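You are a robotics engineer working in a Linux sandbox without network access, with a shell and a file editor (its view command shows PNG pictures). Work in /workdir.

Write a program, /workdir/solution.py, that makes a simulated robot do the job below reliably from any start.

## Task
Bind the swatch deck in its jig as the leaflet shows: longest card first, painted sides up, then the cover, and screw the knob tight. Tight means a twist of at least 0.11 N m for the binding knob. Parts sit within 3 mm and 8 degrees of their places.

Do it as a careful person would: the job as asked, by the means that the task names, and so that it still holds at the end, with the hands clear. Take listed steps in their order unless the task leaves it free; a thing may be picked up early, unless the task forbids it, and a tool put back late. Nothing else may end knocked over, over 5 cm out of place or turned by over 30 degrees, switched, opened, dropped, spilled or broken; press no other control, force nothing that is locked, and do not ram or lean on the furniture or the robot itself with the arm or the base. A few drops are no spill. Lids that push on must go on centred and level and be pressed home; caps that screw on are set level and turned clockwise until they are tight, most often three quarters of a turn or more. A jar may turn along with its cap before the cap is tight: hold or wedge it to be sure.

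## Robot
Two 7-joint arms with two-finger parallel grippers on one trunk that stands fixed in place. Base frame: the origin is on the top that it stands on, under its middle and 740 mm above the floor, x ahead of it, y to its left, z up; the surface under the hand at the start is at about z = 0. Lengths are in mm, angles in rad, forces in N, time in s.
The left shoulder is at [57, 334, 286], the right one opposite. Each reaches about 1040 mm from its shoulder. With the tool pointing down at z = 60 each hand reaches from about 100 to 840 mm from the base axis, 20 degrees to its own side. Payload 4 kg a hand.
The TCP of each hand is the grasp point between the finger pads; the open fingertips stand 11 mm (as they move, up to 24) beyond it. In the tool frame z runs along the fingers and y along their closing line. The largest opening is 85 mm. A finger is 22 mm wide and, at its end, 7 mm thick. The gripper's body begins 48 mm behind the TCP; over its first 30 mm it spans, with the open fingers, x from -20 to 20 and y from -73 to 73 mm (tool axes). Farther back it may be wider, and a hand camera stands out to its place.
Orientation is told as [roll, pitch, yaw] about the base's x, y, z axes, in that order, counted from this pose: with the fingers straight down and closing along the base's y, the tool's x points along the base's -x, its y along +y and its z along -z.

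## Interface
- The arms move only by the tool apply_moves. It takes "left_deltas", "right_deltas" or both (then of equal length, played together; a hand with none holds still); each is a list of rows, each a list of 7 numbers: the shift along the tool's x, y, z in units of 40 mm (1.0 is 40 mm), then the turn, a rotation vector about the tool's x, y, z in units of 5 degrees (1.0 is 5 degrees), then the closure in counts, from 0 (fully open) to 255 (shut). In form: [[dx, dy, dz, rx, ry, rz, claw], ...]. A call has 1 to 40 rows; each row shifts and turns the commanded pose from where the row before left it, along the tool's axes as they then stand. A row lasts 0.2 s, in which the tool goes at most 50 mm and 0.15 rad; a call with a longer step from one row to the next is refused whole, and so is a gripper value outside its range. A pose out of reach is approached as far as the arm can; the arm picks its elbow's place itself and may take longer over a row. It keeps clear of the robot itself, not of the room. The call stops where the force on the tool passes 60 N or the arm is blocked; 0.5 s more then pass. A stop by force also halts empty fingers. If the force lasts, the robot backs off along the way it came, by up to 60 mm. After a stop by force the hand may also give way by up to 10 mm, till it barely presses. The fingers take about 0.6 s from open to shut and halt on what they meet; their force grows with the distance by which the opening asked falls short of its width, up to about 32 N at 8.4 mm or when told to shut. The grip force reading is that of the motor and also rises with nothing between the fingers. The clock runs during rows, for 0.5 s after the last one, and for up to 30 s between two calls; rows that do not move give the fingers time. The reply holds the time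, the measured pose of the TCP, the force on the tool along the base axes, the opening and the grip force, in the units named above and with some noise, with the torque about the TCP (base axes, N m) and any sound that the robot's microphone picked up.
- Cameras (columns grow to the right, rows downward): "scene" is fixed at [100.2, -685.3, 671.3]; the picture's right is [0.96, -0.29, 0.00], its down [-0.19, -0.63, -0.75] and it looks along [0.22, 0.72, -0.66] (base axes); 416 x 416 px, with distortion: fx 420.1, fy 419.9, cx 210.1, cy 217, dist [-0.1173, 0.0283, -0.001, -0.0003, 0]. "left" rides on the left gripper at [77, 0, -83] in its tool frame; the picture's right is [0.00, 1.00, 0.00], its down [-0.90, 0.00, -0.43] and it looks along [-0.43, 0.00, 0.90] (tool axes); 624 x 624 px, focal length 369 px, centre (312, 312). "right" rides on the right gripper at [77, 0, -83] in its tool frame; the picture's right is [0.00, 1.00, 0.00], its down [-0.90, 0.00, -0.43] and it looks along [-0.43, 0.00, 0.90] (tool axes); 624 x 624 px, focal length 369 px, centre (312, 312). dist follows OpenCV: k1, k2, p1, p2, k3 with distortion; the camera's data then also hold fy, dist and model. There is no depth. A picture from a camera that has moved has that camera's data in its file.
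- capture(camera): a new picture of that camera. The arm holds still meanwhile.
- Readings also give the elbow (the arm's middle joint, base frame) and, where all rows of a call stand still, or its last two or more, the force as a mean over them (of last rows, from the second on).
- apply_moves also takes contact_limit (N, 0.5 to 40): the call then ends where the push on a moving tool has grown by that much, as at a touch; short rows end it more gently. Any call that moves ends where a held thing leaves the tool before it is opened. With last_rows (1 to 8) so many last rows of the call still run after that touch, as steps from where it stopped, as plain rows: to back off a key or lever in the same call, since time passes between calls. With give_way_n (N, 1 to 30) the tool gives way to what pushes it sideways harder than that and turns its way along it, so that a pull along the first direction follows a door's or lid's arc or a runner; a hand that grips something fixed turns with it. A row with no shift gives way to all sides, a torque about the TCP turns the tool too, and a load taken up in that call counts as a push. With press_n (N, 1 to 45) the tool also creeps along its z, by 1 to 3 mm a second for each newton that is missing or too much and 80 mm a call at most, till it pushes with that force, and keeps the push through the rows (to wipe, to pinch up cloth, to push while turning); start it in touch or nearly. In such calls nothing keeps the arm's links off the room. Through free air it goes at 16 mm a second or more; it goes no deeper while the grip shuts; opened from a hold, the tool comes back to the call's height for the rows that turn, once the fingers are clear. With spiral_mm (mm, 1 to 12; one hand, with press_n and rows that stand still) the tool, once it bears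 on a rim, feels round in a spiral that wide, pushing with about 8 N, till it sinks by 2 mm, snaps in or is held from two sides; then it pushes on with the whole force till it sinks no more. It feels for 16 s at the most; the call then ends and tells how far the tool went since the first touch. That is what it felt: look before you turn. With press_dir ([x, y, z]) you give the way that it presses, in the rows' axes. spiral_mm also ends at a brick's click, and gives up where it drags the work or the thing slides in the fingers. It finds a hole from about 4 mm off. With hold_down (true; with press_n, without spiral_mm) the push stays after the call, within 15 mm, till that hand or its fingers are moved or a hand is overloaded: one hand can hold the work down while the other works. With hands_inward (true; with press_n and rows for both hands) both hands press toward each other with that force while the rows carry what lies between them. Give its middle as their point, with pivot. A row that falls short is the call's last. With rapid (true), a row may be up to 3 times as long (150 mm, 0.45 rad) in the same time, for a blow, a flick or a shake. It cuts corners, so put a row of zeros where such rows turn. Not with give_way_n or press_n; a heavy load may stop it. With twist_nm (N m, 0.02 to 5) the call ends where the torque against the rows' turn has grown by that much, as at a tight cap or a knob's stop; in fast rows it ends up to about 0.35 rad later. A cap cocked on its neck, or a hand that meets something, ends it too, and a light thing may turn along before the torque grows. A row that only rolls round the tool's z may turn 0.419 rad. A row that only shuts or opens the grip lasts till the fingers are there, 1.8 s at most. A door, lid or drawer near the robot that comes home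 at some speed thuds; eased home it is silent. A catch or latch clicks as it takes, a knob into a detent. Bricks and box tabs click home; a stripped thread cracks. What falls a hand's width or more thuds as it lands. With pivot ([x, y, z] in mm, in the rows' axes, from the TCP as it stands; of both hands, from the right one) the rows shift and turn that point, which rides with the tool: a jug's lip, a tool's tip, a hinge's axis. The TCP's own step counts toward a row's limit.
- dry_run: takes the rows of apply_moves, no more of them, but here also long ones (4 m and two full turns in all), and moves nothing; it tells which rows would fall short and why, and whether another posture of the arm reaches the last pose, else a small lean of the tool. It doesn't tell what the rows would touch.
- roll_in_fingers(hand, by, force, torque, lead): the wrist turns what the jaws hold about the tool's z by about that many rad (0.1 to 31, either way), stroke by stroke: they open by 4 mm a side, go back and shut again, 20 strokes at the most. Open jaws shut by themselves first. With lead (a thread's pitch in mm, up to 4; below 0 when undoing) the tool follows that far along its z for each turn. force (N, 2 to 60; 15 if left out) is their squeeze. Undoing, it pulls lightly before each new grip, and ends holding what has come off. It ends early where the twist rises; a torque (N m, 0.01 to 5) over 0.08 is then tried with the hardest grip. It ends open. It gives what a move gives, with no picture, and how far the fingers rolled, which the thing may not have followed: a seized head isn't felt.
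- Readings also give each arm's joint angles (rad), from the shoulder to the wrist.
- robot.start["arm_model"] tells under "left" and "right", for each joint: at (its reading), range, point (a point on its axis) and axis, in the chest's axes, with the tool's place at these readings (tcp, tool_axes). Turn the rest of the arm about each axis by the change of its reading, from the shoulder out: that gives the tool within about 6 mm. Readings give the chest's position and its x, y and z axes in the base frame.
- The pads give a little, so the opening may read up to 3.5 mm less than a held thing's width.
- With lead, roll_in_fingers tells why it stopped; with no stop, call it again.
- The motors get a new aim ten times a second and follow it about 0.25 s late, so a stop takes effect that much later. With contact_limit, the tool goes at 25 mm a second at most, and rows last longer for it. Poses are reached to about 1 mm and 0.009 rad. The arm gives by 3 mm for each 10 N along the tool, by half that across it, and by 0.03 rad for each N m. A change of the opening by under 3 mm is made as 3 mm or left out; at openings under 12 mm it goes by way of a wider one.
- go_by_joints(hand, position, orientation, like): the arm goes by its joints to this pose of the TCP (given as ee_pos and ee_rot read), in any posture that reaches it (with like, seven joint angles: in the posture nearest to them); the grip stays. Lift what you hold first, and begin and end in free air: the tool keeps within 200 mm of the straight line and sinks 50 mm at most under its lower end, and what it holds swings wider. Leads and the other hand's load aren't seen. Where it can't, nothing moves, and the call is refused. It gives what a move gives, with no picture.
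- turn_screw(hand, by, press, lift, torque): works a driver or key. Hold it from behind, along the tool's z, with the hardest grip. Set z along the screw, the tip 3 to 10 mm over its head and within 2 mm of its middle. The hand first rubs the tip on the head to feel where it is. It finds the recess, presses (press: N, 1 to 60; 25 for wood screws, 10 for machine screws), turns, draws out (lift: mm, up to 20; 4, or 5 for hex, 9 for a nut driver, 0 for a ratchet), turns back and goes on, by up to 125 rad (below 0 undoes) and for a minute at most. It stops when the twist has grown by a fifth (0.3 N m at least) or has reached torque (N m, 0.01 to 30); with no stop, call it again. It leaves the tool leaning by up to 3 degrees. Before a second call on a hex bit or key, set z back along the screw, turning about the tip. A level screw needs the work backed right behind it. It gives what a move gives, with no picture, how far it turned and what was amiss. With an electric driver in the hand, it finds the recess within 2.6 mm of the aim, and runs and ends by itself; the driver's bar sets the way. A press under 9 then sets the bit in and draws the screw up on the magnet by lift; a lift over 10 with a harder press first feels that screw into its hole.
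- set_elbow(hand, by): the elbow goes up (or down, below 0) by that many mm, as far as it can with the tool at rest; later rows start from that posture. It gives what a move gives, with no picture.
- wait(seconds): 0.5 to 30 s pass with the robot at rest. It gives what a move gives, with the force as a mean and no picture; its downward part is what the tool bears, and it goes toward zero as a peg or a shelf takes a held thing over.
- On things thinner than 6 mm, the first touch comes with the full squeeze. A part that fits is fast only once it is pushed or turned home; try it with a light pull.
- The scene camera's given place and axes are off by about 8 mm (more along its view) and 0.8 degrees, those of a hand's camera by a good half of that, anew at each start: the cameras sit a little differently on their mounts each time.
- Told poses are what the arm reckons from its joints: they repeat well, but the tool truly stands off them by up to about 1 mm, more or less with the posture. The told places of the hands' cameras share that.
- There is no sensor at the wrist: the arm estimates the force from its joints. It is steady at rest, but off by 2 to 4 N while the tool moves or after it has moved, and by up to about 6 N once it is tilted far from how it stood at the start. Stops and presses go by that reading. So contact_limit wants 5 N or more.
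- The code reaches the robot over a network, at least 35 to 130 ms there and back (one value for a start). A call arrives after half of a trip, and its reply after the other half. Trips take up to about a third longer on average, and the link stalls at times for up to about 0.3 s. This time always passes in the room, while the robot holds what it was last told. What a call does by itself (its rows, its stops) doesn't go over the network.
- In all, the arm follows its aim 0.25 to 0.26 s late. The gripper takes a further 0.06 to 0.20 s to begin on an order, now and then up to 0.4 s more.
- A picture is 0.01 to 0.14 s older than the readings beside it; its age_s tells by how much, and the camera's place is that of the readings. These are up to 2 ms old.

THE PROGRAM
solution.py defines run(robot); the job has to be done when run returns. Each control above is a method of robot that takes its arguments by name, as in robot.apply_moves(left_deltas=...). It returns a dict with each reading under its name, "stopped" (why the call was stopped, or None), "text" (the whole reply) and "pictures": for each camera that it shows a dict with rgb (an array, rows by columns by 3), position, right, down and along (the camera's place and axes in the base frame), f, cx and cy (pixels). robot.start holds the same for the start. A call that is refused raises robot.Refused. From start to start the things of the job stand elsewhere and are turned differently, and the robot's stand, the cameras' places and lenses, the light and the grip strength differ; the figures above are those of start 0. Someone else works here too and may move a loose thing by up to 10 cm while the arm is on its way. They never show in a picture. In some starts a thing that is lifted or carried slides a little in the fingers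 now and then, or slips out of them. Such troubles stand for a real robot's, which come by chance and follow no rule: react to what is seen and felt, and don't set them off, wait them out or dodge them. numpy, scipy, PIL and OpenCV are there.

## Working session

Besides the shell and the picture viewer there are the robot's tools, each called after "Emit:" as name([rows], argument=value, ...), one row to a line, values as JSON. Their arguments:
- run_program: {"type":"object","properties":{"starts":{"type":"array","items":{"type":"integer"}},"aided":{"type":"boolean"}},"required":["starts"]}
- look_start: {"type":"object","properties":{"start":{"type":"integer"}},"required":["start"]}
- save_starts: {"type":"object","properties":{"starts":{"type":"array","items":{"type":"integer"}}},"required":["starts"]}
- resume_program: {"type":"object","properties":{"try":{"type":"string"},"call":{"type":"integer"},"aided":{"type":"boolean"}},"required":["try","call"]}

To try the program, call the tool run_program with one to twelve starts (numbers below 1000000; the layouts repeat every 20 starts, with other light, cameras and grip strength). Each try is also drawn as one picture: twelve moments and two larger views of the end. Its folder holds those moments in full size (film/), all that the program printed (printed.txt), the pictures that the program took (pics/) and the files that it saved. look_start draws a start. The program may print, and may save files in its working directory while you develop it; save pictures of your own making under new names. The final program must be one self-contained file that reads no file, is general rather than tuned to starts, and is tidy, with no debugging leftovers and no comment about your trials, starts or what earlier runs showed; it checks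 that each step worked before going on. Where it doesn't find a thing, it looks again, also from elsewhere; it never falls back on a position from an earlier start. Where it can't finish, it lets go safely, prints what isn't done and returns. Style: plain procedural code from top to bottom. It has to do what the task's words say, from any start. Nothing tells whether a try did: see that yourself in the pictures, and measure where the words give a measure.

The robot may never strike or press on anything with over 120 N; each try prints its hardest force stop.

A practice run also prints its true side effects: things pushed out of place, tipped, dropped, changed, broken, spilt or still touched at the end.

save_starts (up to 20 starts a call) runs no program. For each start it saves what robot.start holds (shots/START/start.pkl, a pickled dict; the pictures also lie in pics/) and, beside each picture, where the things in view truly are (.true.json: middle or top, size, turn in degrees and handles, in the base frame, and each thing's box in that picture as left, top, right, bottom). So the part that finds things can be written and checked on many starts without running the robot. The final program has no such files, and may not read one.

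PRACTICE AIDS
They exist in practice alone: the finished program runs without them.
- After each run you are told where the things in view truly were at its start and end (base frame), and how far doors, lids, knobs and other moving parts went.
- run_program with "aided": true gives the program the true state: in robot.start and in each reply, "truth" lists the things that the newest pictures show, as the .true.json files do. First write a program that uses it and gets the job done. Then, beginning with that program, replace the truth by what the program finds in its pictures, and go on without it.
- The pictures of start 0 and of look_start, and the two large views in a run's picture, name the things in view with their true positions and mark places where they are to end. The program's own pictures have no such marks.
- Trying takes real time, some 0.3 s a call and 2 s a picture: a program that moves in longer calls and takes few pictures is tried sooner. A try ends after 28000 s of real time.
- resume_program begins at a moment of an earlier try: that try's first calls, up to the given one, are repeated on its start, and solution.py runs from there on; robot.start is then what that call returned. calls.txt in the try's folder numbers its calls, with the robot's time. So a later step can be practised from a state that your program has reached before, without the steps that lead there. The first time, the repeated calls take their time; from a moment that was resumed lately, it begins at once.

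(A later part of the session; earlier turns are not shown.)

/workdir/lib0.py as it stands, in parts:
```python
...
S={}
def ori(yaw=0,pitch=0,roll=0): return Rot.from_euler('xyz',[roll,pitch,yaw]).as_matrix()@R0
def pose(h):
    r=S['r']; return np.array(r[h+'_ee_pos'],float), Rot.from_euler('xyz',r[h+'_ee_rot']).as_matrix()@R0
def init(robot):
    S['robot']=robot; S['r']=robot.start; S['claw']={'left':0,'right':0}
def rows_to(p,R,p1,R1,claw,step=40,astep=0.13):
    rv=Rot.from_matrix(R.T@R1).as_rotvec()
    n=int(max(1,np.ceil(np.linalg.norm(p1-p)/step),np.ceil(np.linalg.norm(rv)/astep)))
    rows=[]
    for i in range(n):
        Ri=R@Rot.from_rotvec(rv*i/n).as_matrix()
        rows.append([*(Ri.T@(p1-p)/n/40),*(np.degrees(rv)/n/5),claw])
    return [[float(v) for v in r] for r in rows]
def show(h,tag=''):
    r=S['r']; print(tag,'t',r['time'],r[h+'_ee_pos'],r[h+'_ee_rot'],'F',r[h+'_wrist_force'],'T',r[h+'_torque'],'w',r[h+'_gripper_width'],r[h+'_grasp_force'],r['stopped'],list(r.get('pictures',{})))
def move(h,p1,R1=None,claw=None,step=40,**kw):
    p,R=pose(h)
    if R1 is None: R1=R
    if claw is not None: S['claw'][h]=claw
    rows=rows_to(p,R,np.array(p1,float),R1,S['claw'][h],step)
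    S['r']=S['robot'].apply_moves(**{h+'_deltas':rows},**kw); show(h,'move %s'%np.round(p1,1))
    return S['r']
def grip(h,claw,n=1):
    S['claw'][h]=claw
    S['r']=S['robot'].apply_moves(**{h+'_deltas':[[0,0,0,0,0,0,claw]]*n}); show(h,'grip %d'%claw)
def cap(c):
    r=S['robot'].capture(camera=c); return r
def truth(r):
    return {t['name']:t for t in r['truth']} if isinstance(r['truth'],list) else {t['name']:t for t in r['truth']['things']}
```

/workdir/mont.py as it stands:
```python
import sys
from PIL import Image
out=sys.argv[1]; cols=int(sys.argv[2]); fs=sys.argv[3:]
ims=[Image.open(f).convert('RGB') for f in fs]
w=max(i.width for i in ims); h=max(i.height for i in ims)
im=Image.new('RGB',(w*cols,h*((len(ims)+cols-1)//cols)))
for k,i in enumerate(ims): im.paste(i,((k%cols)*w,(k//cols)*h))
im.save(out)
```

View /workdir/m.png

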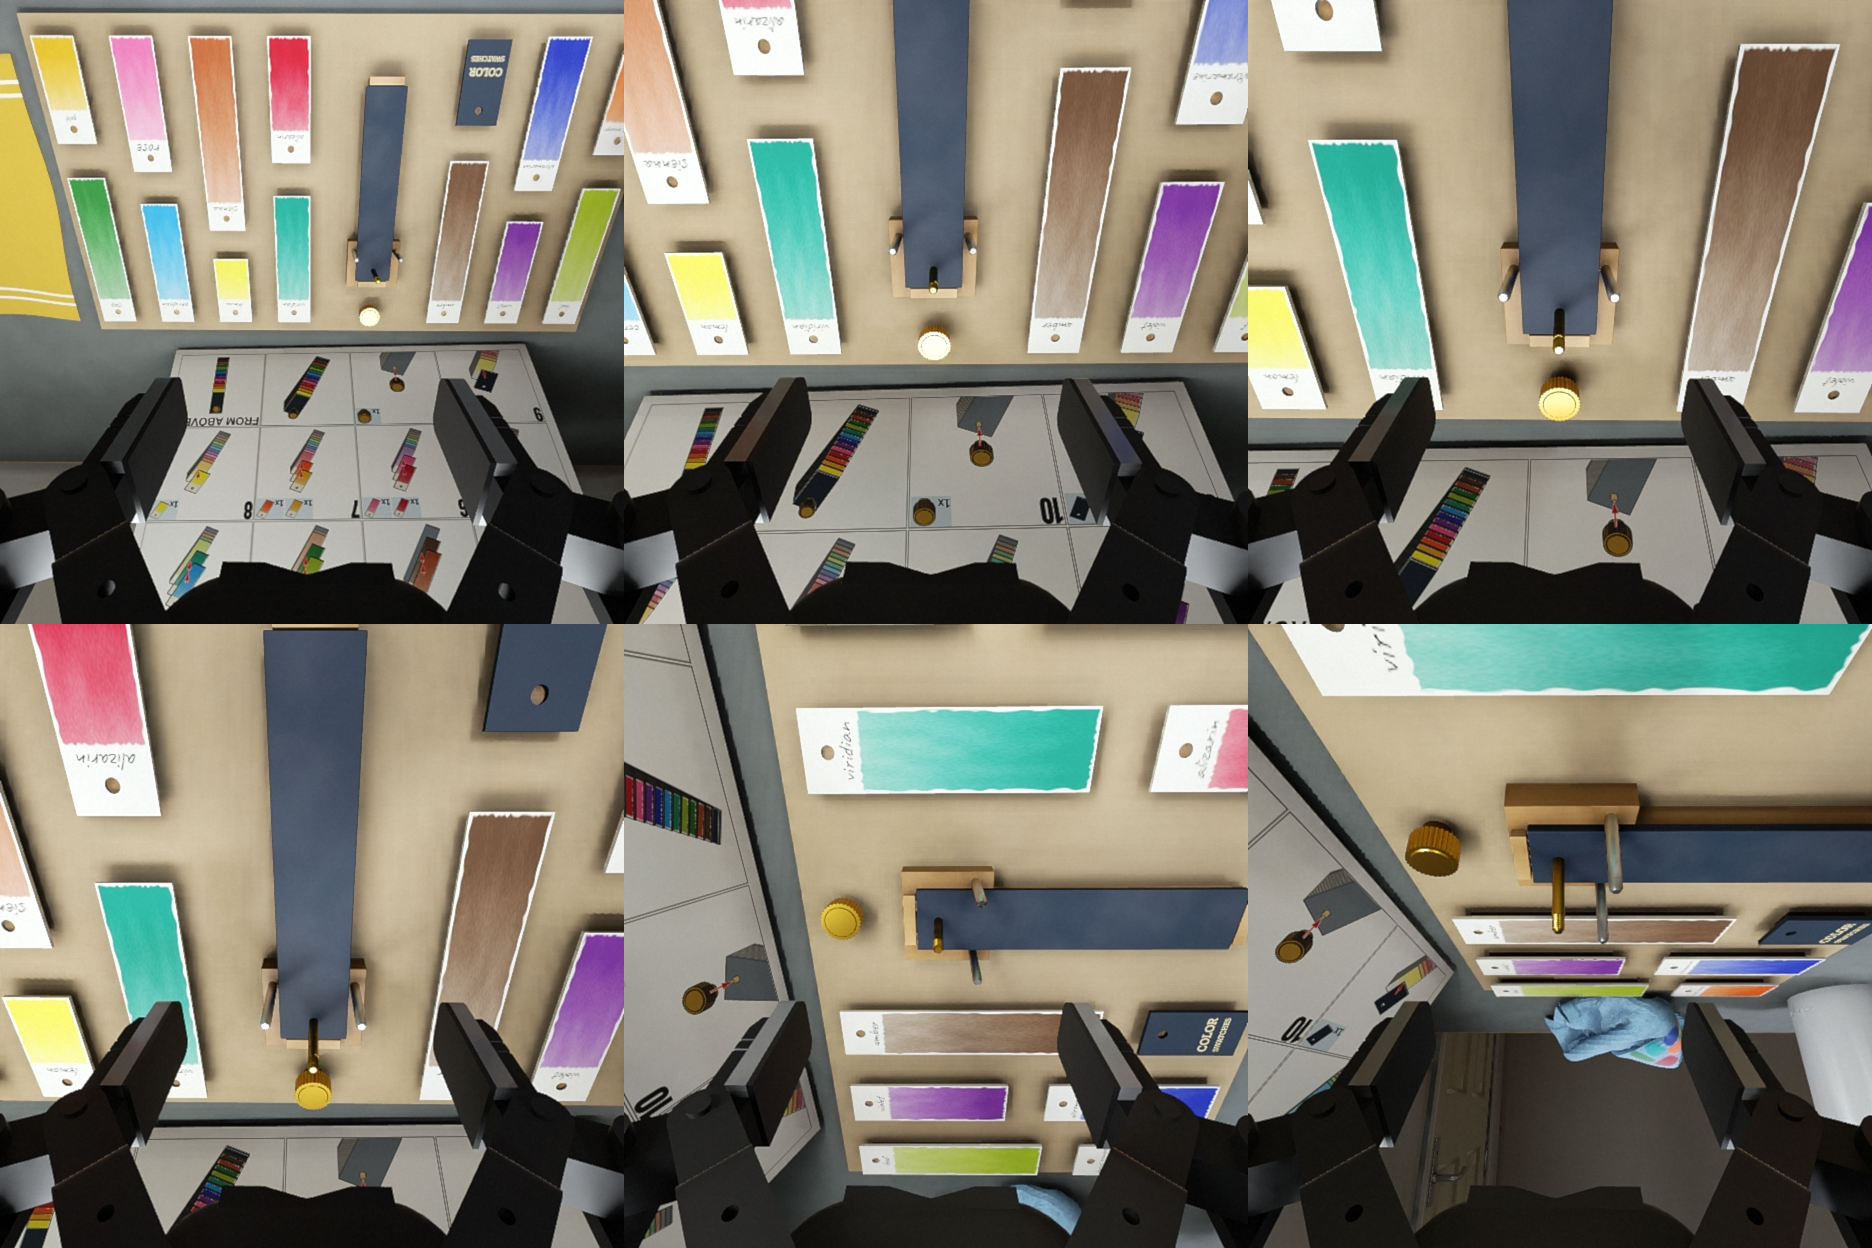

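View /workdir/m2.png

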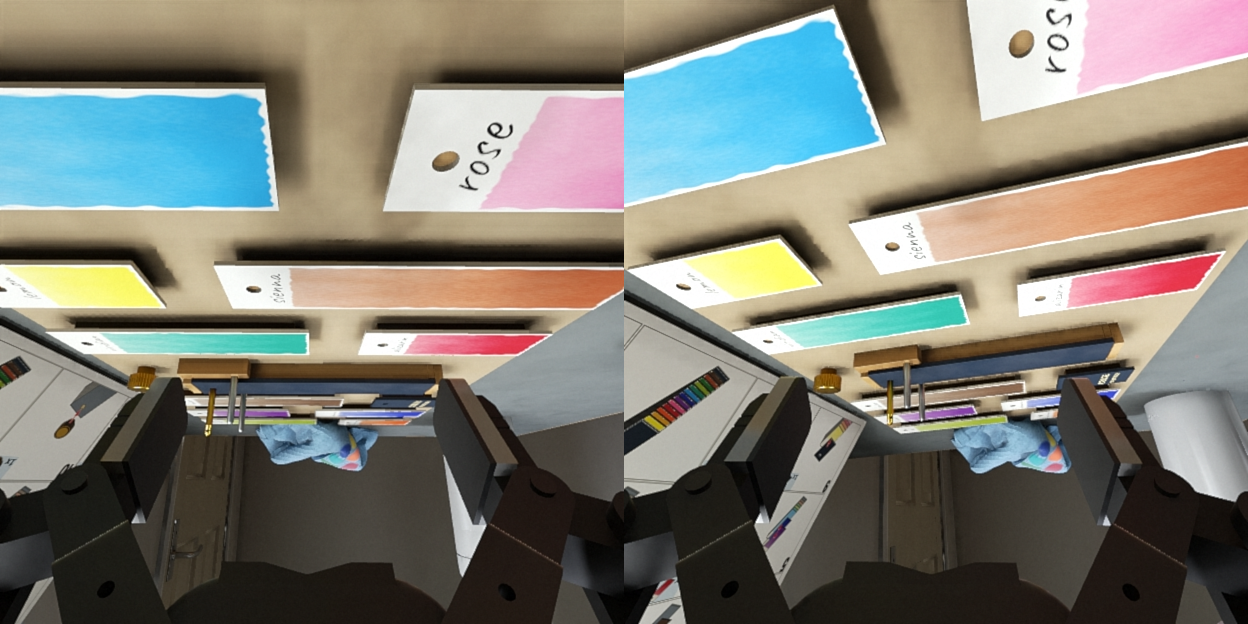

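```bash
cd /workdir; cat > vis0.py <<'E'
import json,numpy as np,cv2
from PIL import Image
def load(f):
    c=json.load(open(f+'.json')); c={k:(np.array(v) if isinstance(v,list) else v) for k,v in c.items()}
    c['rgb']=np.array(Image.open(f+'.png').convert('RGB')); return c
def proj(c,P):
    d=np.asarray(P,float)-c['position']; z=d@c['along']
    return np.stack([c['cx']+c['f']*(d@c['right'])/z,c['cy']+c['f']*(d@c['down'])/z],-1)
def ray(c,u,v):
    d=c['along']+(u-c['cx'])/c['f']*c['right']+(v-c['cy'])/c['f']*c['down']; return d/np.linalg.norm(d)
def plane(c,o,a,b,na,nb,s,grid=10):
    # rows along a, cols along b
    i,j=np.mgrid[0:int(na*s),0:int(nb*s)]
    P=np.array(o)+i[...,None]/s*np.array(a)+j[...,None]/s*np.array(b)
    uv=proj(c,P).astype(np.float32)-0.5
    im=cv2.remap(c['rgb'],uv[...,0],uv[...,1],cv2.INTER_CUBIC)
    if grid:
        for k in range(0,int(na),grid): im[int(k*s),::4]=(255,0,0)
        for k in range(0,int(nb),grid): im[::4,int(k*s)]=(255,0,0)
    return im
E
python3 - <<'E'
from vis0 import *
P='runs/003_start2/pics/'
a=plane(load(P+'015_right'),(330,43,70),(0,0,-1),(1,0,0),70,120,8)
b=plane(load(P+'008_right'),(330,3,21),(1,0,0),(0,1,0),70,80,8)
c=plane(load(P+'019_right'),(240,-200,16),(0,1,0),(1,0,0),60,120,8)
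d=plane(load(P+'013_right'),(330,3,18),(1,0,0),(0,1,0),70,80,8)
im=np.zeros((1120,1600,3),np.uint8)
im[:560,:960]=a; im[:560,960:]=b; im[560:1040,:960]=c; im[560:,960:]=d
Image.fromarray(im).save('m.png')
E
grep -o "{'name': 'swatch board[^}]*}" runs/003_start2/printed.txt | head -1;  grep -o "{'name': 'deck back[^}]*}" runs/003_start2/printed.txt | head -1; grep -o "{'name': 'binding knob[^}]*}" runs/003_start2/printed.txt | head -1
```

```text
{'name': 'deck back', 'centre': [298.0, 43.0, 37.0], 'size': [36.0, 178.0, 38.0], 'yaw': -90.0, 'tilt': 0, 'foot_top_z': [18.0, 56.0]}
{'name': 'binding knob', 'centre': [429.0, 43.0, 15.0], 'size': [22.0, 22.0, 17.0], 'yaw': 90.0, 'tilt': 0, 'foot_top_z': [6.0, 23.0]}
```

View /workdir/m.png

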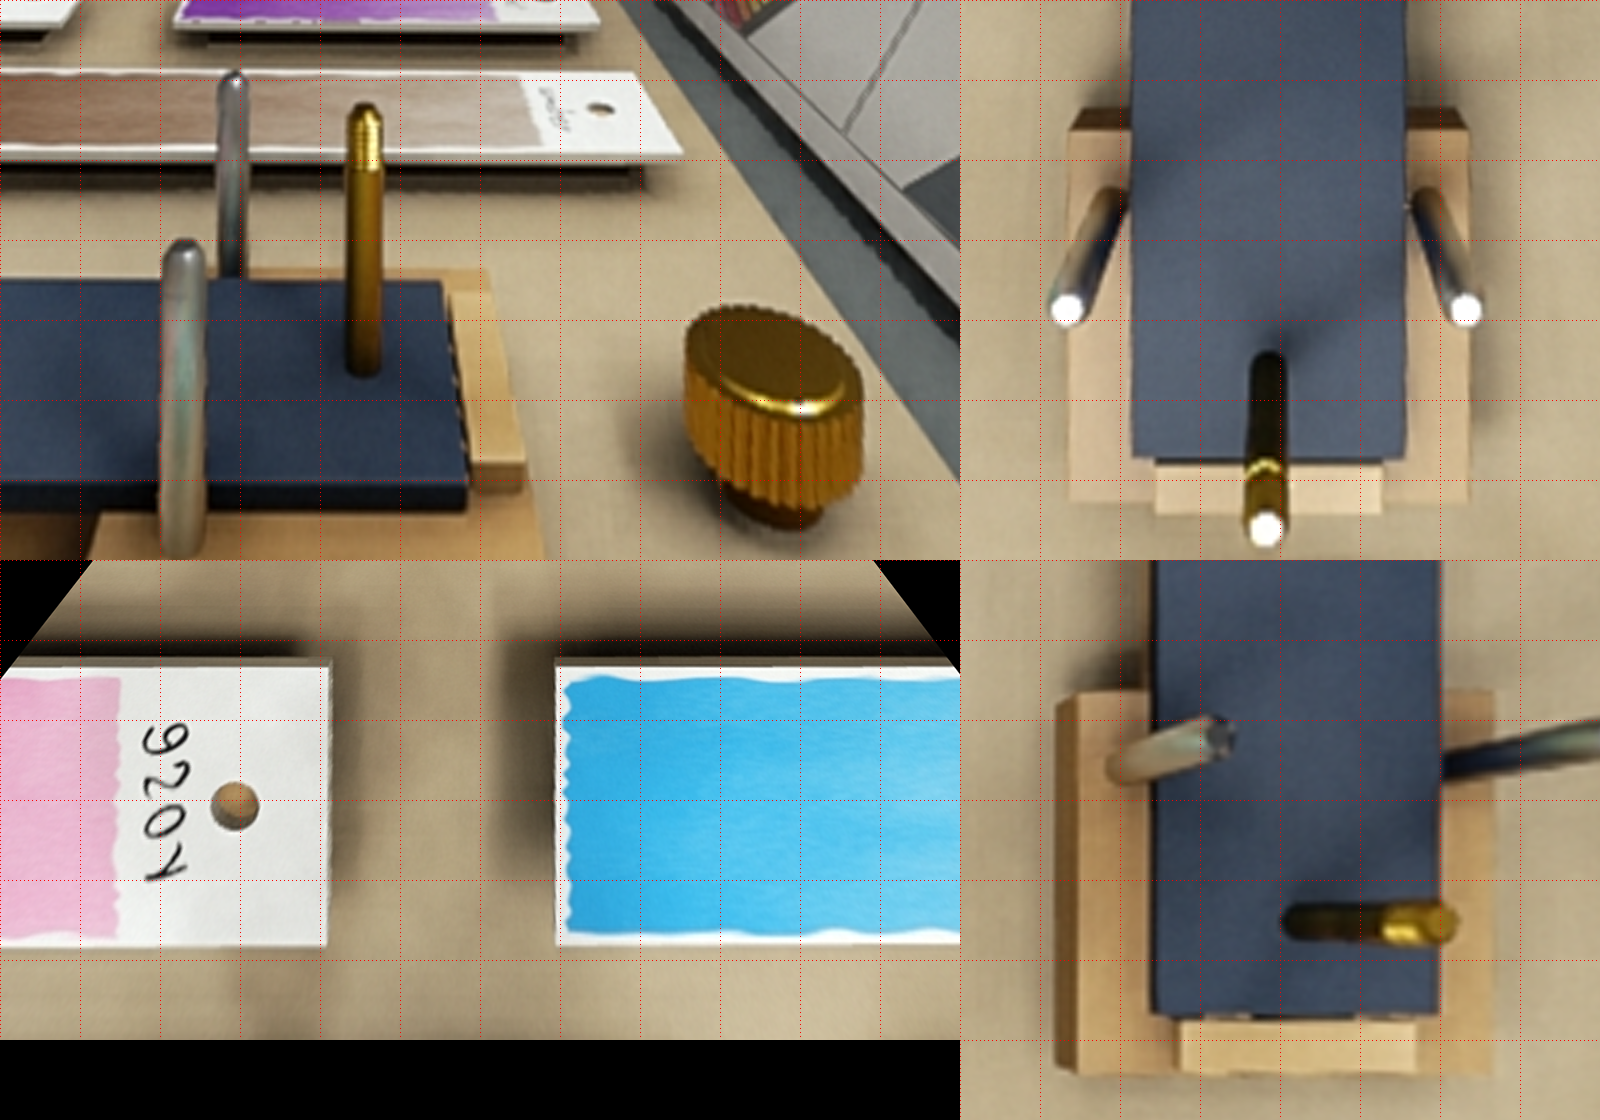

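```bash
cd /workdir; cat lib0.py > solution.py; cat >> solution.py <<'E'
def run(robot):
    init(robot)
    h='right'
    move('left',[400,413,300])
    move(h,[300,0,60],ori(),claw=150)
    for k in range(4): move(h,[300,0,60],ori())
    for d in (0.3,0.6,0.9,0.6,0.3,0): move(h,[300+d,0+d,60],ori())
    move(h,[200,40,60],ori())
    move(h,[175,40,40],ori())
    move(h,[175,40,20],ori(),contact_limit=6,step=2); print(S['r']['text'])
    S['r']=robot.wait(seconds=0.5); show(h)
    for k in range(6):
        S['r']=robot.apply_moves(right_deltas=[[0,0,-0.5/40,0,0,0,150]]); show(h)
    move(h,[175,40,100],ori(),claw=100)
    # umber: hole at 427,127
    move(h,[387,127,100],ori()); 
    move(h,[387,127,60],ori()); cap(h)
    move(h,[387,127,34],ori()); move(h,[387,127,34],ori()); cap(h)
    for c in (140,150,160,170): grip(h,c); 
    cap(h)
    move(h,[387,127,90],ori()); r=cap(h); print(truth(r)['umber swatch card'])
    move(h,[310,43,85],ori()); r=cap(h); print(truth(r)['umber swatch card'])
    move(h,[335,43,80],ori()); move(h,[335,43,80],ori()); r=cap(h); print(truth(r)['umber swatch card'])
    for z in (75,70,60,50,45):
        move(h,[335,43,z],ori(),contact_limit=6,step=2); r=cap(h); print(truth(r).get('umber swatch card'))
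    grip(h,110); r=cap(h); print(truth(r).get('umber swatch card'))
    move(h,[335,43,120],ori()); r=cap(h); print(truth(r).get('umber swatch card'))
E
```

```text
(no output)
```

Emit:
run_program(starts=[2], aided=true)

```text
start 2: the program ran to its end; ended at 47 s after 55 calls; force stops 0; side effects: none; picture: runs/004_start2/film.png
truly, at the start (base frame, mm): umber swatch card middle [354.0, 127.0, 15.0], turned -90.0 degrees; sienna swatch card middle [254.0, -107.0, 15.0], turned -90.0 degrees; sap swatch card middle [362.0, -239.0, 15.0], turned -90.0 degrees; leaf swatch card middle [366.0, 259.0, 15.0], turned -90.0 degrees; viridian swatch card middle [370.0, -41.0, 15.0], turned -90.0 degrees; cerulean swatch card middle [374.0, -173.0, 15.0], turned -90.0 degrees; ultramarine swatch card middle [234.0, 193.0, 15.0], turned -90.0 degrees; violet swatch card middle [382.0, 193.0, 15.0], turned -90.0 degrees; rose swatch card middle [226.0, -173.0, 15.0], turned -90.0 degrees; alizarin swatch card middle [222.0, -41.0, 15.0], turned -90.0 degrees; burnt orange swatch card middle [218.0, 259.0, 15.0], turned -90.0 degrees; gold swatch card middle [214.0, -239.0, 15.0], turned -90.0 degrees; lemon swatch card middle [402.0, -107.0, 15.0], turned -90.0 degrees; deck cover middle [207.0, 127.0, 16.0], turned -90.0 degrees; binding knob middle [429.0, 43.0, 15.0], turned 90.0 degrees; swatch leaflet middle [574.0, 27.0, 133.0], turned -88.0 degrees
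truly, at the end (base frame, mm): umber swatch card middle [302.0, 44.0, 23.0], turned -90.0 degrees; sienna swatch card middle [254.0, -107.0, 15.0], turned -90.0 degrees; sap swatch card middle [362.0, -239.0, 15.0], turned -90.0 degrees; leaf swatch card middle [366.0, 259.0, 15.0], turned -90.0 degrees; viridian swatch card middle [370.0, -41.0, 15.0], turned -90.0 degrees; cerulean swatch card middle [374.0, -173.0, 15.0], turned -90.0 degrees; ultramarine swatch card middle [234.0, 193.0, 15.0], turned -90.0 degrees; violet swatch card middle [382.0, 193.0, 15.0], turned -90.0 degrees; rose swatch card middle [226.0, -173.0, 15.0], turned -90.0 degrees; alizarin swatch card middle [222.0, -41.0, 15.0], turned -90.0 degrees; burnt orange swatch card middle [218.0, 259.0, 15.0], turned -90.0 degrees; gold swatch card middle [214.0, -239.0, 15.0], turned -90.0 degrees; lemon swatch card middle [402.0, -107.0, 15.0], turned -90.0 degrees; deck cover middle [207.0, 127.0, 16.0], turned -90.0 degrees; binding knob middle [429.0, 43.0, 15.0], turned 90.0 degrees; deck back middle [298.0, 43.0, 37.0], turned -90.0 degrees
0.9, 2.9, -2.5] T [-0.48, -0.01, 0.04] w 35.9 31.3 None []
{'name': 'umber swatch card', 'centre': [276.0, 43.0, 65.0], 'size': [36.0, 170.0, 2.0], 'yaw': -90.0, 'tilt': 0, 'foot_top_z': [63.0, 66.0]}
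move [335  43  80] t 36.0 [335.8, 43.9, 79.6] [0.002, 0.0, -0.005] F [-0.8, 3.0, -1.8] T [-0.54, -0.03, 0.2] w 35.9 31.1 None []
move [335  43  80] t 36.8 [335.2, 43.1, 80.5] [0.003, -0.003, 0.004] F [0.5, 2.5, -2.7] T [-0.42, 0.16, 0.14] w 35.9 32.1 None []
{'name': 'umber swatch card', 'centre': [302.0, 43.0, 61.0], 'size': [36.0, 170.0, 2.0], 'yaw': -90.0, 'tilt': 0, 'foot_top_z': [59.0, 62.0]}
move [335  43  75] t 38.2 [335.2, 43.1, 75.3] [-0.009, 0.004, 0.003] F [-1.1, 3.2, -1.7] T [-0.71, -0.08, 0.21] w 35.9 31.7 None []
{'name': 'umber swatch card', 'centre': [302.0, 43.0, 56.0], 'size': [36.0, 170.0, 2.0], 'yaw': -90.0, 'tilt': 0, 'foot_top_z': [54.0, 57.0]}
move [335  43  70] t 39.5 [334.0, 43.0, 69.1] [0.004, -0.005, -0.005] F [0.1, 2.8, -1.8] T [-0.5, 0.13, 0.18] w 35.9 31.4 None []
{'name': 'umber swatch card', 'centre': [301.0, 44.0, 49.0], 'size': [36.0, 170.0, 2.0], 'yaw': -90.0, 'tilt': 1, 'foot_top_z': [48.0, 51.0]}
move [335  43  60] t 41.2 [335.3, 42.2, 60.0] [0.002, 0.003, 0.003] F [0.6, 4.4, -0.9] T [-0.69, 0.1, 0.28] w 35.9 31.1 None []
{'name': 'umber swatch card', 'centre': [302.0, 43.0, 41.0], 'size': [36.0, 170.0, 2.0], 'yaw': -90.0, 'tilt': 0, 'foot_top_z': [39.0, 42.0]}
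move [335  43  50] t 43.2 [335.7, 43.3, 50.2] [0.002, 0.003, 0.003] F [-0.1, 2.7, -1.0] T [-0.42, 0.0, 0.16] w 35.9 31.1 None []
{'name': 'umber swatch card', 'centre': [303.0, 44.0, 31.0], 'size': [36.0, 170.0, 2.0], 'yaw': -90.0, 'tilt': 0, 'foot_top_z': [29.0, 32.0]}
move [335  43  45] t 44.5 [334.8, 42.8, 45.1] [-0.005, -0.007, -0.005] F [-1.4, 3.1, -1.8] T [-0.5, -0.26, 0.09] w 35.9 31.4 None []
{'name': 'umber swatch card', 'centre': [302.0, 43.0, 25.0], 'size': [36.0, 170.0, 2.0], 'yaw': -90.0, 'tilt': 1, 'foot_top_z': [23.0, 27.0]}
grip 110 t 45.6 [334.9, 43.0, 45.2] [-0.003, -0.007, -0.005] F [-1.4, 3.1, -1.7] T [-0.51, -0.25, 0.09] w 48.8 0.1 None []
{'name': 'umber swatch card', 'centre': [302.0, 44.0, 23.0], 'size': [36.0, 170.0, 2.0], 'yaw': -90.0, 'tilt': 0, 'foot_top_z': [22.0, 24.0]}
move [335  43 120] t 46.7 [335.5, 42.9, 120.2] [0.002, 0.003, 0.003] F [2.0, 3.6, -3.0] T [-0.41, 0.35, 0.17] w 48.8 0.1 None []
{'name': 'umber swatch card', 'centre': [302.0, 44.0, 23.0], 'size': [36.0, 170.0, 2.0], 'yaw': -90.0, 'tilt': 0, 'foot_top_z': [22.0, 24.0]}
```

```bash
cd /workdir; cut -c1-200 runs/004_start2/printed.txt | head -62; P=runs/004_start2/pics; ls $P/*.png | tr '\n' ' '; F=($(ls $P/0[1-9]*right.png)); python3 mont.py m.png 3 ${F[0]} ${F[1]} ${F[3]} ${F[4]} ${F[5]} ${F[12]}
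```

```text
move [400 413 300] t 1.4 [400.3, 412.9, 299.2] [-0.005, -0.008, 0.005] F [1.0, -0.4, -1.4] T [0.25, 0.09, -0.01] w 85.1 0.0 None []
move [300   0  60] t 3.4 [300.1, -0.2, 59.8] [-0.002, 0.002, 0.0] F [0.4, 2.4, -1.5] T [-0.34, 0.21, 0.16] w 35.1 0.1 None []
move [300   0  60] t 4.2 [300.1, -0.2, 60.1] [0.003, 0.0, 0.0] F [0.4, 2.5, -1.5] T [-0.42, 0.2, 0.19] w 35.1 0.0 None []
move [300   0  60] t 5.1 [300.1, -0.1, 60.1] [0.003, 0.002, 0.0] F [0.4, 2.5, -1.5] T [-0.42, 0.21, 0.18] w 35.1 0.0 None []
move [300   0  60] t 5.9 [299.8, 1.0, 59.9] [-0.005, -0.002, 0.002] F [-0.5, 2.3, -0.7] T [-0.32, 0.0, 0.06] w 35.1 0.1 None []
move [300   0  60] t 6.7 [300.2, -0.0, 60.0] [0.004, 0.0, 0.0] F [-0.1, 3.6, -0.6] T [-0.53, -0.08, 0.15] w 35.1 0.0 None []
move [3.003e+02 3.000e-01 6.000e+01] t 7.5 [300.2, 0.1, 60.1] [0.004, 0.0, 0.0] F [-0.1, 3.6, -0.6] T [-0.52, -0.08, 0.15] w 35.1 0.1 None []
move [300.6   0.6  60. ] t 8.3 [300.1, 0.2, 60.0] [-0.005, -0.001, 0.002] F [-0.5, 4.5, -1.0] T [-0.58, -0.09, 0.13] w 35.1 0.0 None []
move [300.9   0.9  60. ] t 9.1 [300.8, 1.4, 59.7] [-0.005, -0.001, 0.0] F [-0.1, 4.3, -1.2] T [-0.56, -0.01, 0.22] w 35.1 0.1 None []
move [300.6   0.6  60. ] t 9.9 [301.2, 0.3, 61.0] [0.004, 0.0, -0.009] F [0.4, 3.8, -1.6] T [-0.58, 0.16, 0.21] w 35.1 0.0 None []
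move [3.003e+02 3.000e-01 6.000e+01] t 10.7 [299.9, -0.1, 59.6] [0.004, 0.002, 0.002] F [0.1, 3.5, -2.2] T [-0.48, 0.16, 0.23] w 35.1 0.0 None []
move [300   0  60] t 11.5 [300.1, 0.1, 59.9] [-0.005, -0.002, 0.002] F [0.2, 3.4, -2.6] T [-0.48, 0.11, 0.19] w 35.1 0.1 None []
move [200  40  60] t 12.7 [200.2, 40.2, 59.8] [0.0, -0.003, -0.002] F [1.1, 4.7, -0.4] T [-0.5, 0.12, 0.2] w 35.1 0.0 None []
move [175  40  40] t 13.5 [175.0, 39.6, 39.8] [0.0, 0.0, -0.002] F [-0.2, 3.9, -1.7] T [-0.55, 0.19, 0.2] w 35.1 0.0 None []
move [175  40  20] t 15.9 [174.4, 39.9, 28.6] [0.0, 0.002, -0.002] F [0.2, 1.2, -0.7] T [-0.29, 0.29, 0.1] w 35.1 0.2 stopped in row 9 (right hand): the force on the tool changed by as much as was ask
time: 15.9
left_ee_pos: [400.5, 413.1, 299.3]
left_ee_rot: [-0.004, -0.003, 0.007]
left_wrist_force: [0.8, 0.2, -1.5]
left_torque: [0.17, 0.05, -0.01]
left_gripper_width: 85.1
left_grasp_force: 0.1
left_joint angles: [0.668, 0.169, 1.079, 1.784, -0.161, 1.281, -2.697]
left_elbow: [124.9, 290.0, 700.1]
right_ee_pos: [174.4, 39.9, 28.6]
right_ee_rot: [0.0, 0.002, -0.002]
right_wrist_force: [0.2, 1.2, -0.7]
right_torque: [-0.29, 0.29, 0.1]
right_gripper_width: 35.1
right_grasp_force: 0.2
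right_joint angles: [1.04, 0.677, -0.318, 2.046, 0.433, 0.483, 1.461]
right_elbow: [197.1, -107.2, 615.1]
right joints allow a turn about the tool's z of: [4.712, -2.269]
chest position: [-0.2, -0.1, 285.7]
chest axes: [[1.0, 0.0, 0.0], [0.0, 1.0, 0.0], [0.0, 0.0, 1.0]]
stopped in row 9 (right hand): the force on the tool changed by as much as was asked; the commanded pose now lies on the row's line, as far along as the tool got
 t 17.1 [174.6, 40.2, 28.6] [0.002, 0.0, -0.002] F [0.4, 1.7, -1.3] T [-0.26, 0.3, 0.1] w 35.1 0.0 None []
 t 17.8 [174.6, 40.2, 28.6] [0.002, 0.0, -0.002] F [0.4, 1.8, -1.2] T [-0.27, 0.29, 0.1] w 35.1 0.1 None []
 t 18.6 [174.5, 40.4, 29.6] [0.002, 0.0, -0.002] F [0.6, 2.0, -2.0] T [-0.33, 0.24, 0.16] w 35.1 0.1 None []
 t 19.5 [174.4, 40.4, 29.6] [0.002, 0.0, -0.002] F [0.6, 1.9, -1.9] T [-0.33, 0.24, 0.16] w 35.1 0.1 None []
 t 20.3 [174.6, 40.4, 30.5] [0.002, 0.0, -0.002] F [-0.1, 2.3, -2.2] T [-0.34, 0.17, 0.15] w 35.1 0.0 None []
 t 21.1 [174.6, 40.3, 30.4] [0.002, 0.0, -0.002] F [-0.1, 2.4, -2.3] T [-0.33, 0.17, 0.15] w 35.1 0.0 None []
 t 21.9 [174.8, 40.4, 31.5] [0.002, 0.0, -0.002] F [-0.3, 1.8, -2.3] T [-0.3, 0.04, 0.03] w 35.1 0.1 None []
move [175  40 100] t 22.9 [174.9, 39.4, 100.0] [0.005, 0.0, 0.009] F [-0.2, 3.3, -1.6] T [-0.52, 0.06, -0.13] w 52.1 0.0 None []
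move [387 127 100] t 24.8 [388.0, 126.3, 98.3] [-0.007, 0.004, 0.0] F [-0.1, 2.6, -2.5] T [-0.62, -0.04, 0.21] w 52.1 0.0 None []
move [387 127  60] t 25.8 [386.7, 127.4, 61.3] [0.003, 0.002, 0.0] F [-0.5, 2.7, -1.4] T [-0.53, 0.13, -0.01] w 52.1 0.2 None []
move [387 127  34] t 26.8 [387.1, 126.9, 33.3] [-0.005, 0.0, 0.0] F [-0.8, 4.2, -2.1] T [-0.66, -0.27, 0.2] w 52.1 0.0 None []
move [387 127  34] t 27.6 [387.1, 126.9, 34.6] [0.003, 0.002, 0.0] F [-0.4, 4.8, -2.3] T [-0.87, -0.16, 0.16] w 52.1 0.0 None []
grip 140 t 28.9 [387.2, 126.8, 34.5] [0.003, 0.002, 0.0] F [-0.3, 4.8, -2.3] T [-0.87, -0.15, 0.16] w 38.0 0.1 None []
grip 150 t 30.2 [387.2, 126.8, 34.5] [0.003, 0.002, 0.0] F [-0.2, 4.8, -2.4] T [-0.87, -0.14, 0.17] w 35.9 2.0 None []
grip 160 t 31.2 [387.2, 126.8, 34.6] [0.003, 0.002, 0.0] F [-0.3, 4.7, -2.2] T [-0.87, -0.14, 0.17] w 35.9 17.6 None []
grip 170 t 32.3 [387.2, 126.8, 34.6] [0.003, 0.002, 0.0] F [-0.3, 4.8, -2.2] T [-0.87, -0.15, 0.18] w 35.9 31.4 None []
move [387 127  90] t 33.4 [386.3, 127.3, 89.9] [-0.002, -0.002, 0.002] F [-0.3, 3.1, -1.5] T [-0.32, 0.09, 0.04] w 35.9 31.8 None []
{'name': 'umber swatch card', 'centre': [353.0, 128.0, 70.0], 'size': [36.0, 170.0, 2.0], 'yaw': -90.0, 'tilt': 0, 'foot_top_z': [69.0, 72.0]}
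move [310  43  85] t 35.1 [308.7, 42.4, 84.6] [0.002, -0.001, -0.005] F [-0.9, 2.9, -2.5] T [-0.48, -0.01, 0.04] w 35.9 31.3 None []
{'name': 'umber swatch card', 'centre': [276.0, 43.0, 65.0], 'size': [36.0, 170.0, 2.0], 'yaw': -90.0, 'tilt': 0, 'foot_top_z': [63.0, 66.0]}
move [335  43  80] t 36.0 [335.8, 43.9, 79.6] [0.002, 0.0, -0.005] F [-0.8, 3.0, -1.8] T [-0.54, -0.03, 0.2] w 35.9 31.1 None []
move [335  43  80] t 36.8 [335.2, 43.1, 80.5] [0.003, -0.003, 0.004] F [0.5, 2.5, -2.7] T [-0.42, 0.16, 0.14] w 35.9 32.1 None []
{'name': 'umber swatch card', 'centre': [302.0, 43.0, 61.0], 'size': [36.0, 170.0, 2.0], 'yaw': -90.0, 'tilt': 0, 'foot_top_z': [59.0, 62.0]}
move [335  43  75] t 38.2 [335.2, 43.1, 75.3] [-0.009, 0.004, 0.003] F [-1.1, 3.2, -1.7] T [-0.71, -0.08, 0.21] w 35.9 31.7 None []
{'name': 'umber swatch card', 'centre': [302.0, 43.0, 56.0], 'size': [36.0, 170.0, 2.0], 'yaw': -90.0, 'tilt': 0, 'foot_top_z': [54.0, 57.0]}
move [335  43  70] t 39.5 [334.0, 43.0, 69.1] [0.004, -0.005, -0.005] F [0.1, 2.8, -1.8] T [-0.5, 0.13, 0.18] w 35.9 31.4 None []
runs/004_start2/pics/000_left.png runs/004_start2/pics/000_right.png runs/004_start2/pics/000_scene.png runs/004_start2/pics/030_right.png runs/004_start2/pics/034_right.png runs/004_start2/pics/040_right.png runs/004_start2/pics/042_right.png runs/004_start2/pics/044_right.png runs/004_start2/pics/047_right.png runs/004_start2/pics/050_right.png runs/004_start2/pics/052_right.png runs/004_start2/pics/054_right.png runs/004_start2/pics/056_right.png runs/004_start2/pics/059_right.png runs/004_start2/pics/061_right.png runs/004_start2/pics/063_right.png 
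```

View /workdir/m.png

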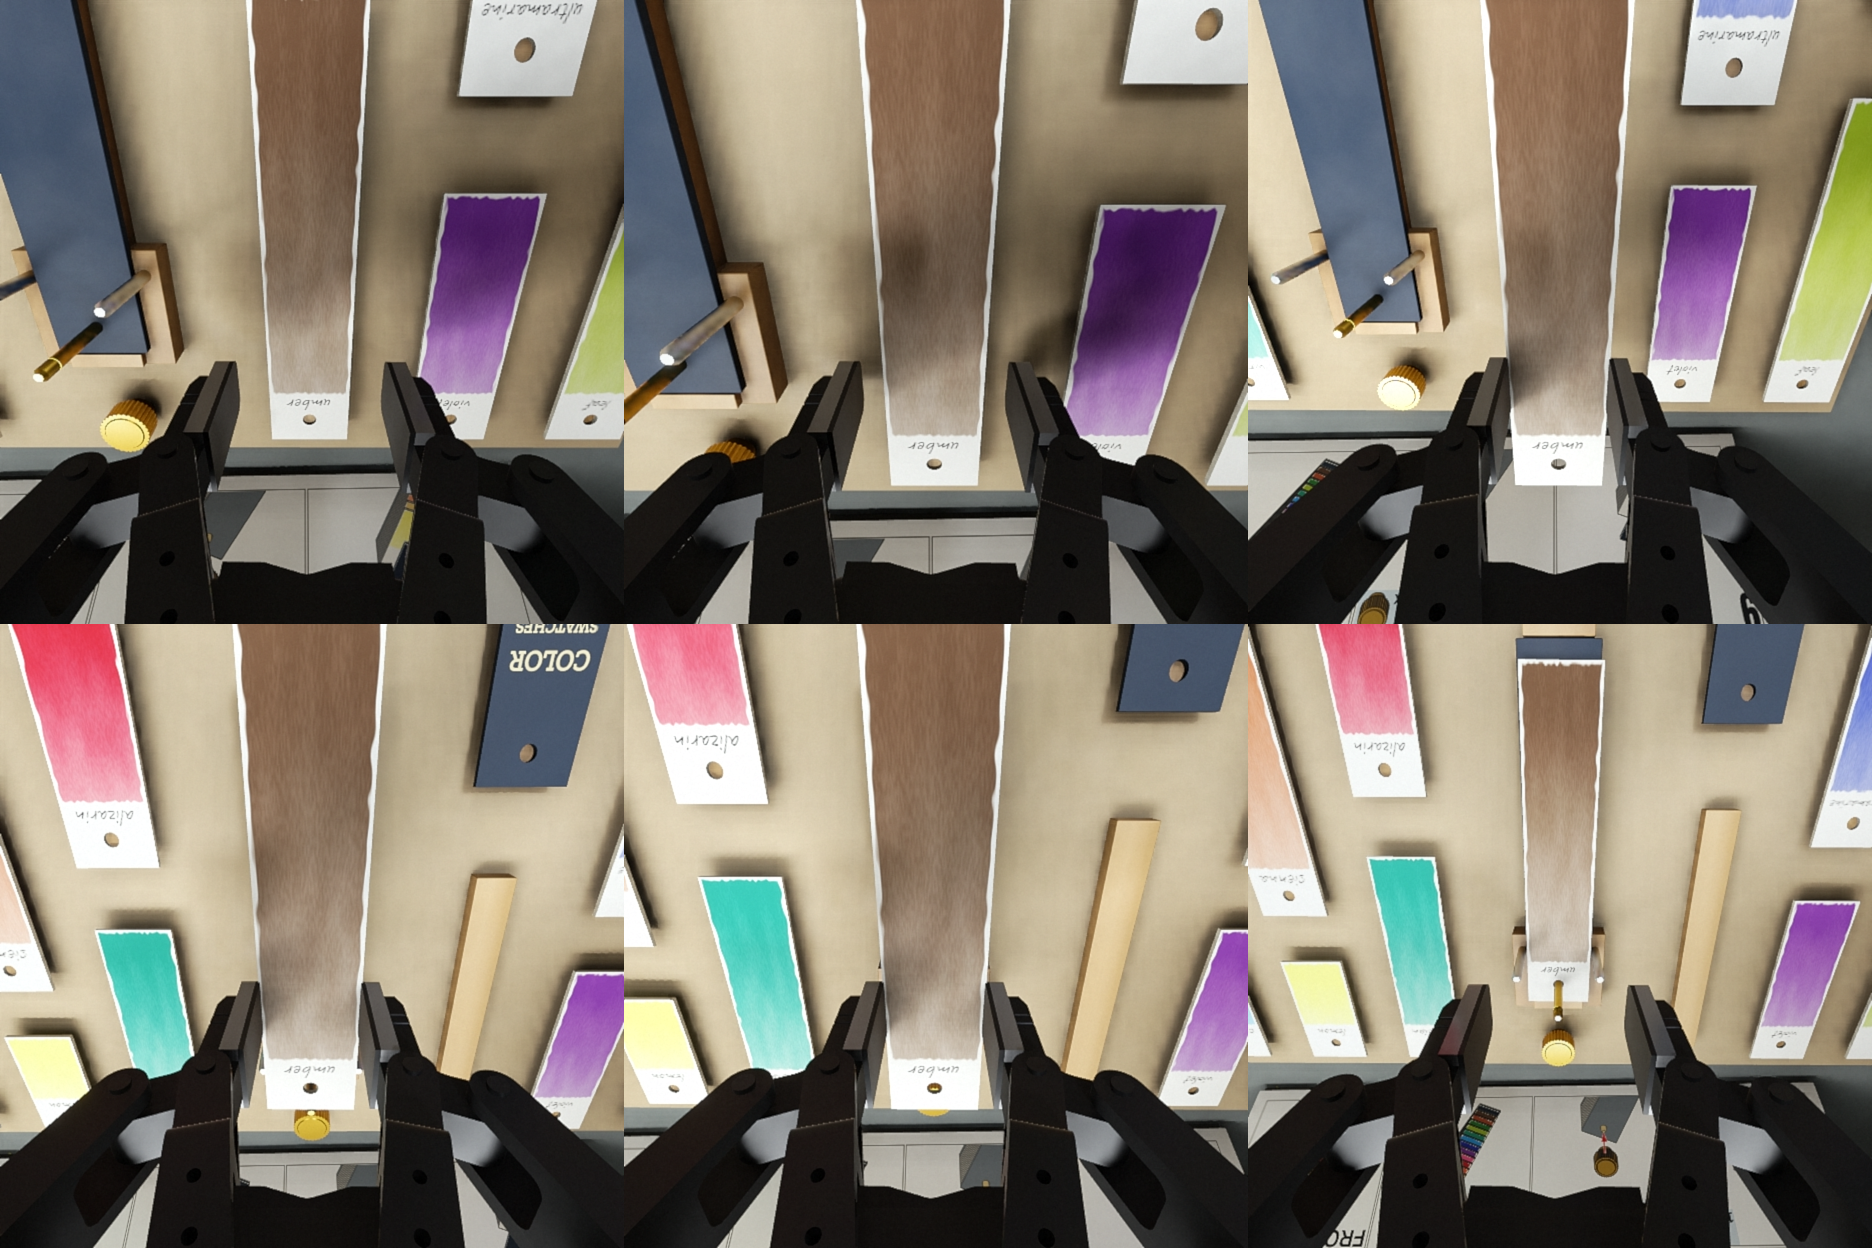

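```bash
cd /workdir; cat lib0.py > solution.py; cat >> solution.py <<'E'
def run(robot):
    init(robot)
    move('left',[400,413,300]); move('right',[400,-413,300])
    first=True
    for h,other,oy in (('right','left',430),('left','right',-430)):
        move(other,[400,oy,300],ori())
        move(h,[400,-0.3*oy,150],ori())
        for (x,y) in ((203,-389),(227,-323),(283,-257),(253,-389),(203,-339),(227,-273),(153,-239),(177,-173),(233,-107),(169,-41),(137,127),(193,193),(161,259),(211,259),(243,193),(337,259),(387,-389),(437,-389)):
            out=[]
            for pitch in (0,10,20,30):
                p,R=pose(h); R1=ori(0,np.radians(pitch))
                rows=rows_to(p,R,np.array([x,y,100.]),R1,100,step=60)+rows_to(np.array([x,y,100.]),R1,np.array([x,y,32.]),R1,100)
                r=robot.dry_run(**{h+'_deltas':rows})
                if first: print(r); first=False
                out.append(r['text'][:150].replace('\n',' '))
            print(h,x,y,*out,sep='\n     ')
E
```

```text
(no output)
```

Emit:
run_program(starts=[3])

```text
start 3: the program ran to its end; ended at 33 s after 150 calls; force stops 0; side effects: none; picture: runs/005_start3/film.png
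truly, at the start (base frame, mm): umber swatch card middle [354.0, -23.0, 15.0], turned -90.0 degrees; sienna swatch card middle [254.0, -257.0, 15.0], turned -90.0 degrees; sap swatch card middle [362.0, -389.0, 15.0], turned -90.0 degrees; leaf swatch card middle [366.0, 109.0, 15.0], turned -90.0 degrees; viridian swatch card middle [370.0, -191.0, 15.0], turned -90.0 degrees; cerulean swatch card middle [374.0, -323.0, 15.0], turned -90.0 degrees; ultramarine swatch card middle [234.0, 43.0, 15.0], turned -90.0 degrees; violet swatch card middle [382.0, 43.0, 15.0], turned -90.0 degrees; rose swatch card middle [226.0, -323.0, 15.0], turned -90.0 degrees; alizarin swatch card middle [222.0, -191.0, 15.0], turned -90.0 degrees; burnt orange swatch card middle [218.0, 109.0, 15.0], turned -90.0 degrees; gold swatch card middle [214.0, -389.0, 15.0], turned -90.0 degrees; lemon swatch card middle [402.0, -257.0, 15.0], turned -90.0 degrees; deck cover middle [207.0, -23.0, 16.0], turned -90.0 degrees; binding knob middle [434.0, -128.0, 15.0], turned -142.0 degrees; swatch leaflet middle [576.0, -175.0, 133.0], turned -90.0 degrees
truly, at the end (base frame, mm): umber swatch card middle [354.0, -23.0, 15.0], turned -90.0 degrees; sienna swatch card middle [254.0, -257.0, 15.0], turned -90.0 degrees; sap swatch card middle [362.0, -389.0, 15.0], turned -90.0 degrees; leaf swatch card middle [366.0, 109.0, 15.0], turned -90.0 degrees; viridian swatch card middle [370.0, -191.0, 15.0], turned -90.0 degrees; cerulean swatch card middle [374.0, -323.0, 15.0], turned -90.0 degrees; ultramarine swatch card middle [234.0, 43.0, 15.0], turned -90.0 degrees; violet swatch card middle [382.0, 43.0, 15.0], turned -90.0 degrees; rose swatch card middle [226.0, -323.0, 15.0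], turned -90.0 degrees; alizarin swatch card middle [222.0, -191.0, 15.0], turned -90.0 degrees; burnt orange swatch card middle [218.0, 109.0, 15.0], turned -90.0 degrees; gold swatch card middle [214.0, -389.0, 15.0], turned -90.0 degrees; lemon swatch card middle [402.0, -257.0, 15.0], turned -90.0 degrees; deck cover middle [207.0, -23.0, 16.0], turned -90.0 degrees; binding knob middle [434.0, -128.0, 15.0], turned -142.0 degrees; blue t-shirt middle [283.0, 275.0, 24.0], its own corners (two of the hem, then the upper outer ends) [[291.0, 245.0, 1.0], [303.0, 267.0, 1.0], [260.0, 324.0, 1.0], [364.0, 259.0, 7.0]], the middle of its top edge [223.0, 274.0, 10.0], 23% lying open
n reach
     every row is in reach
left
     161
     259
     left hand would fall short: row 4, 5, 6, 7 (row 4: joint 4 at its end (1 is at the shoulder); short by 15.0 mm and 0.0 rad; no clear posture reaches t
     left hand would fall short: row 5, 6, 7 (row 5: joint 4 at its end (1 is at the shoulder); short by 35.0 mm and 0.017 rad; no clear posture reaches th
     left hand would fall short: row 6, 7 (row 6: joint 4 at its end (1 is at the shoulder); short by 16.0 mm and 0.0 rad; no clear posture reaches the las
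     every row is in reach
left
     211
     259
     left hand would fall short: row 4, 5, 6 (row 4: joint 4 at its end (1 is at the shoulder); short by 29.0 mm and 0.0 rad; no clear posture reaches the 
     left hand would fall short: row 5, 6 (row 5: joint 4 at its end (1 is at the shoulder); short by 6.0 mm and 0.0 rad; no clear posture reaches the last
     every row is in reach
     every row is in reach
left
     243
     193
     every row is in reach
     every row is in reach
     every row is in reach
     every row is in reach
left
     337
     259
     every row is in reach
     every row is in reach
     every row is in reach
     every row is in reach
left
     387
     -389
     left hand would fall short: row 8, 9, 10, 11 (row 8: joint 4 at its end (1 is at the shoulder); short by 14.0 mm and 0.0 rad; no clear posture reaches
     left hand would fall short: row 8, 9, 10, 11 (row 8: joint 4 at its end (1 is at the shoulder); short by 38.0 mm and 0.017 rad; no clear posture reach
     left hand would fall short: row 7, 8, 9, 10, 11 (row 7: joint 4 at its end (1 is at the shoulder); short by 5.0 mm and 0.0 rad; no clear posture reach
     left hand would fall short: row 7, 8, 9, 10, 11 (row 7: joint 4 at its end (1 is at the shoulder); short by 27.0 mm and 0.035 rad; no clear posture re
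left
     437
     -389
     left hand would fall short: row 8, 9, 10, 11 (row 8: joint 4 at its end (1 is at the shoulder); short by 37.0 mm and 0.0 rad; no clear posture reaches
     left hand would fall short: row 7, 8, 9, 10, 11 (row 7: joint 4 at its end (1 is at the shoulder); short by 5.0 mm and 0.0 rad; no clear posture reach
     left hand would fall short: row 7, 8, 9, 10, 11 (row 7: joint 4 at its end (1 is at the shoulder); short by 29.0 mm and 0.017 rad; no clear posture re
     left hand would fall short: row 7, 8, 9, 10, 11 (row 7: joint 4 at its end (1 is at the shoulder); short by 52.0 mm and 0.052 rad; no clear posture re
```

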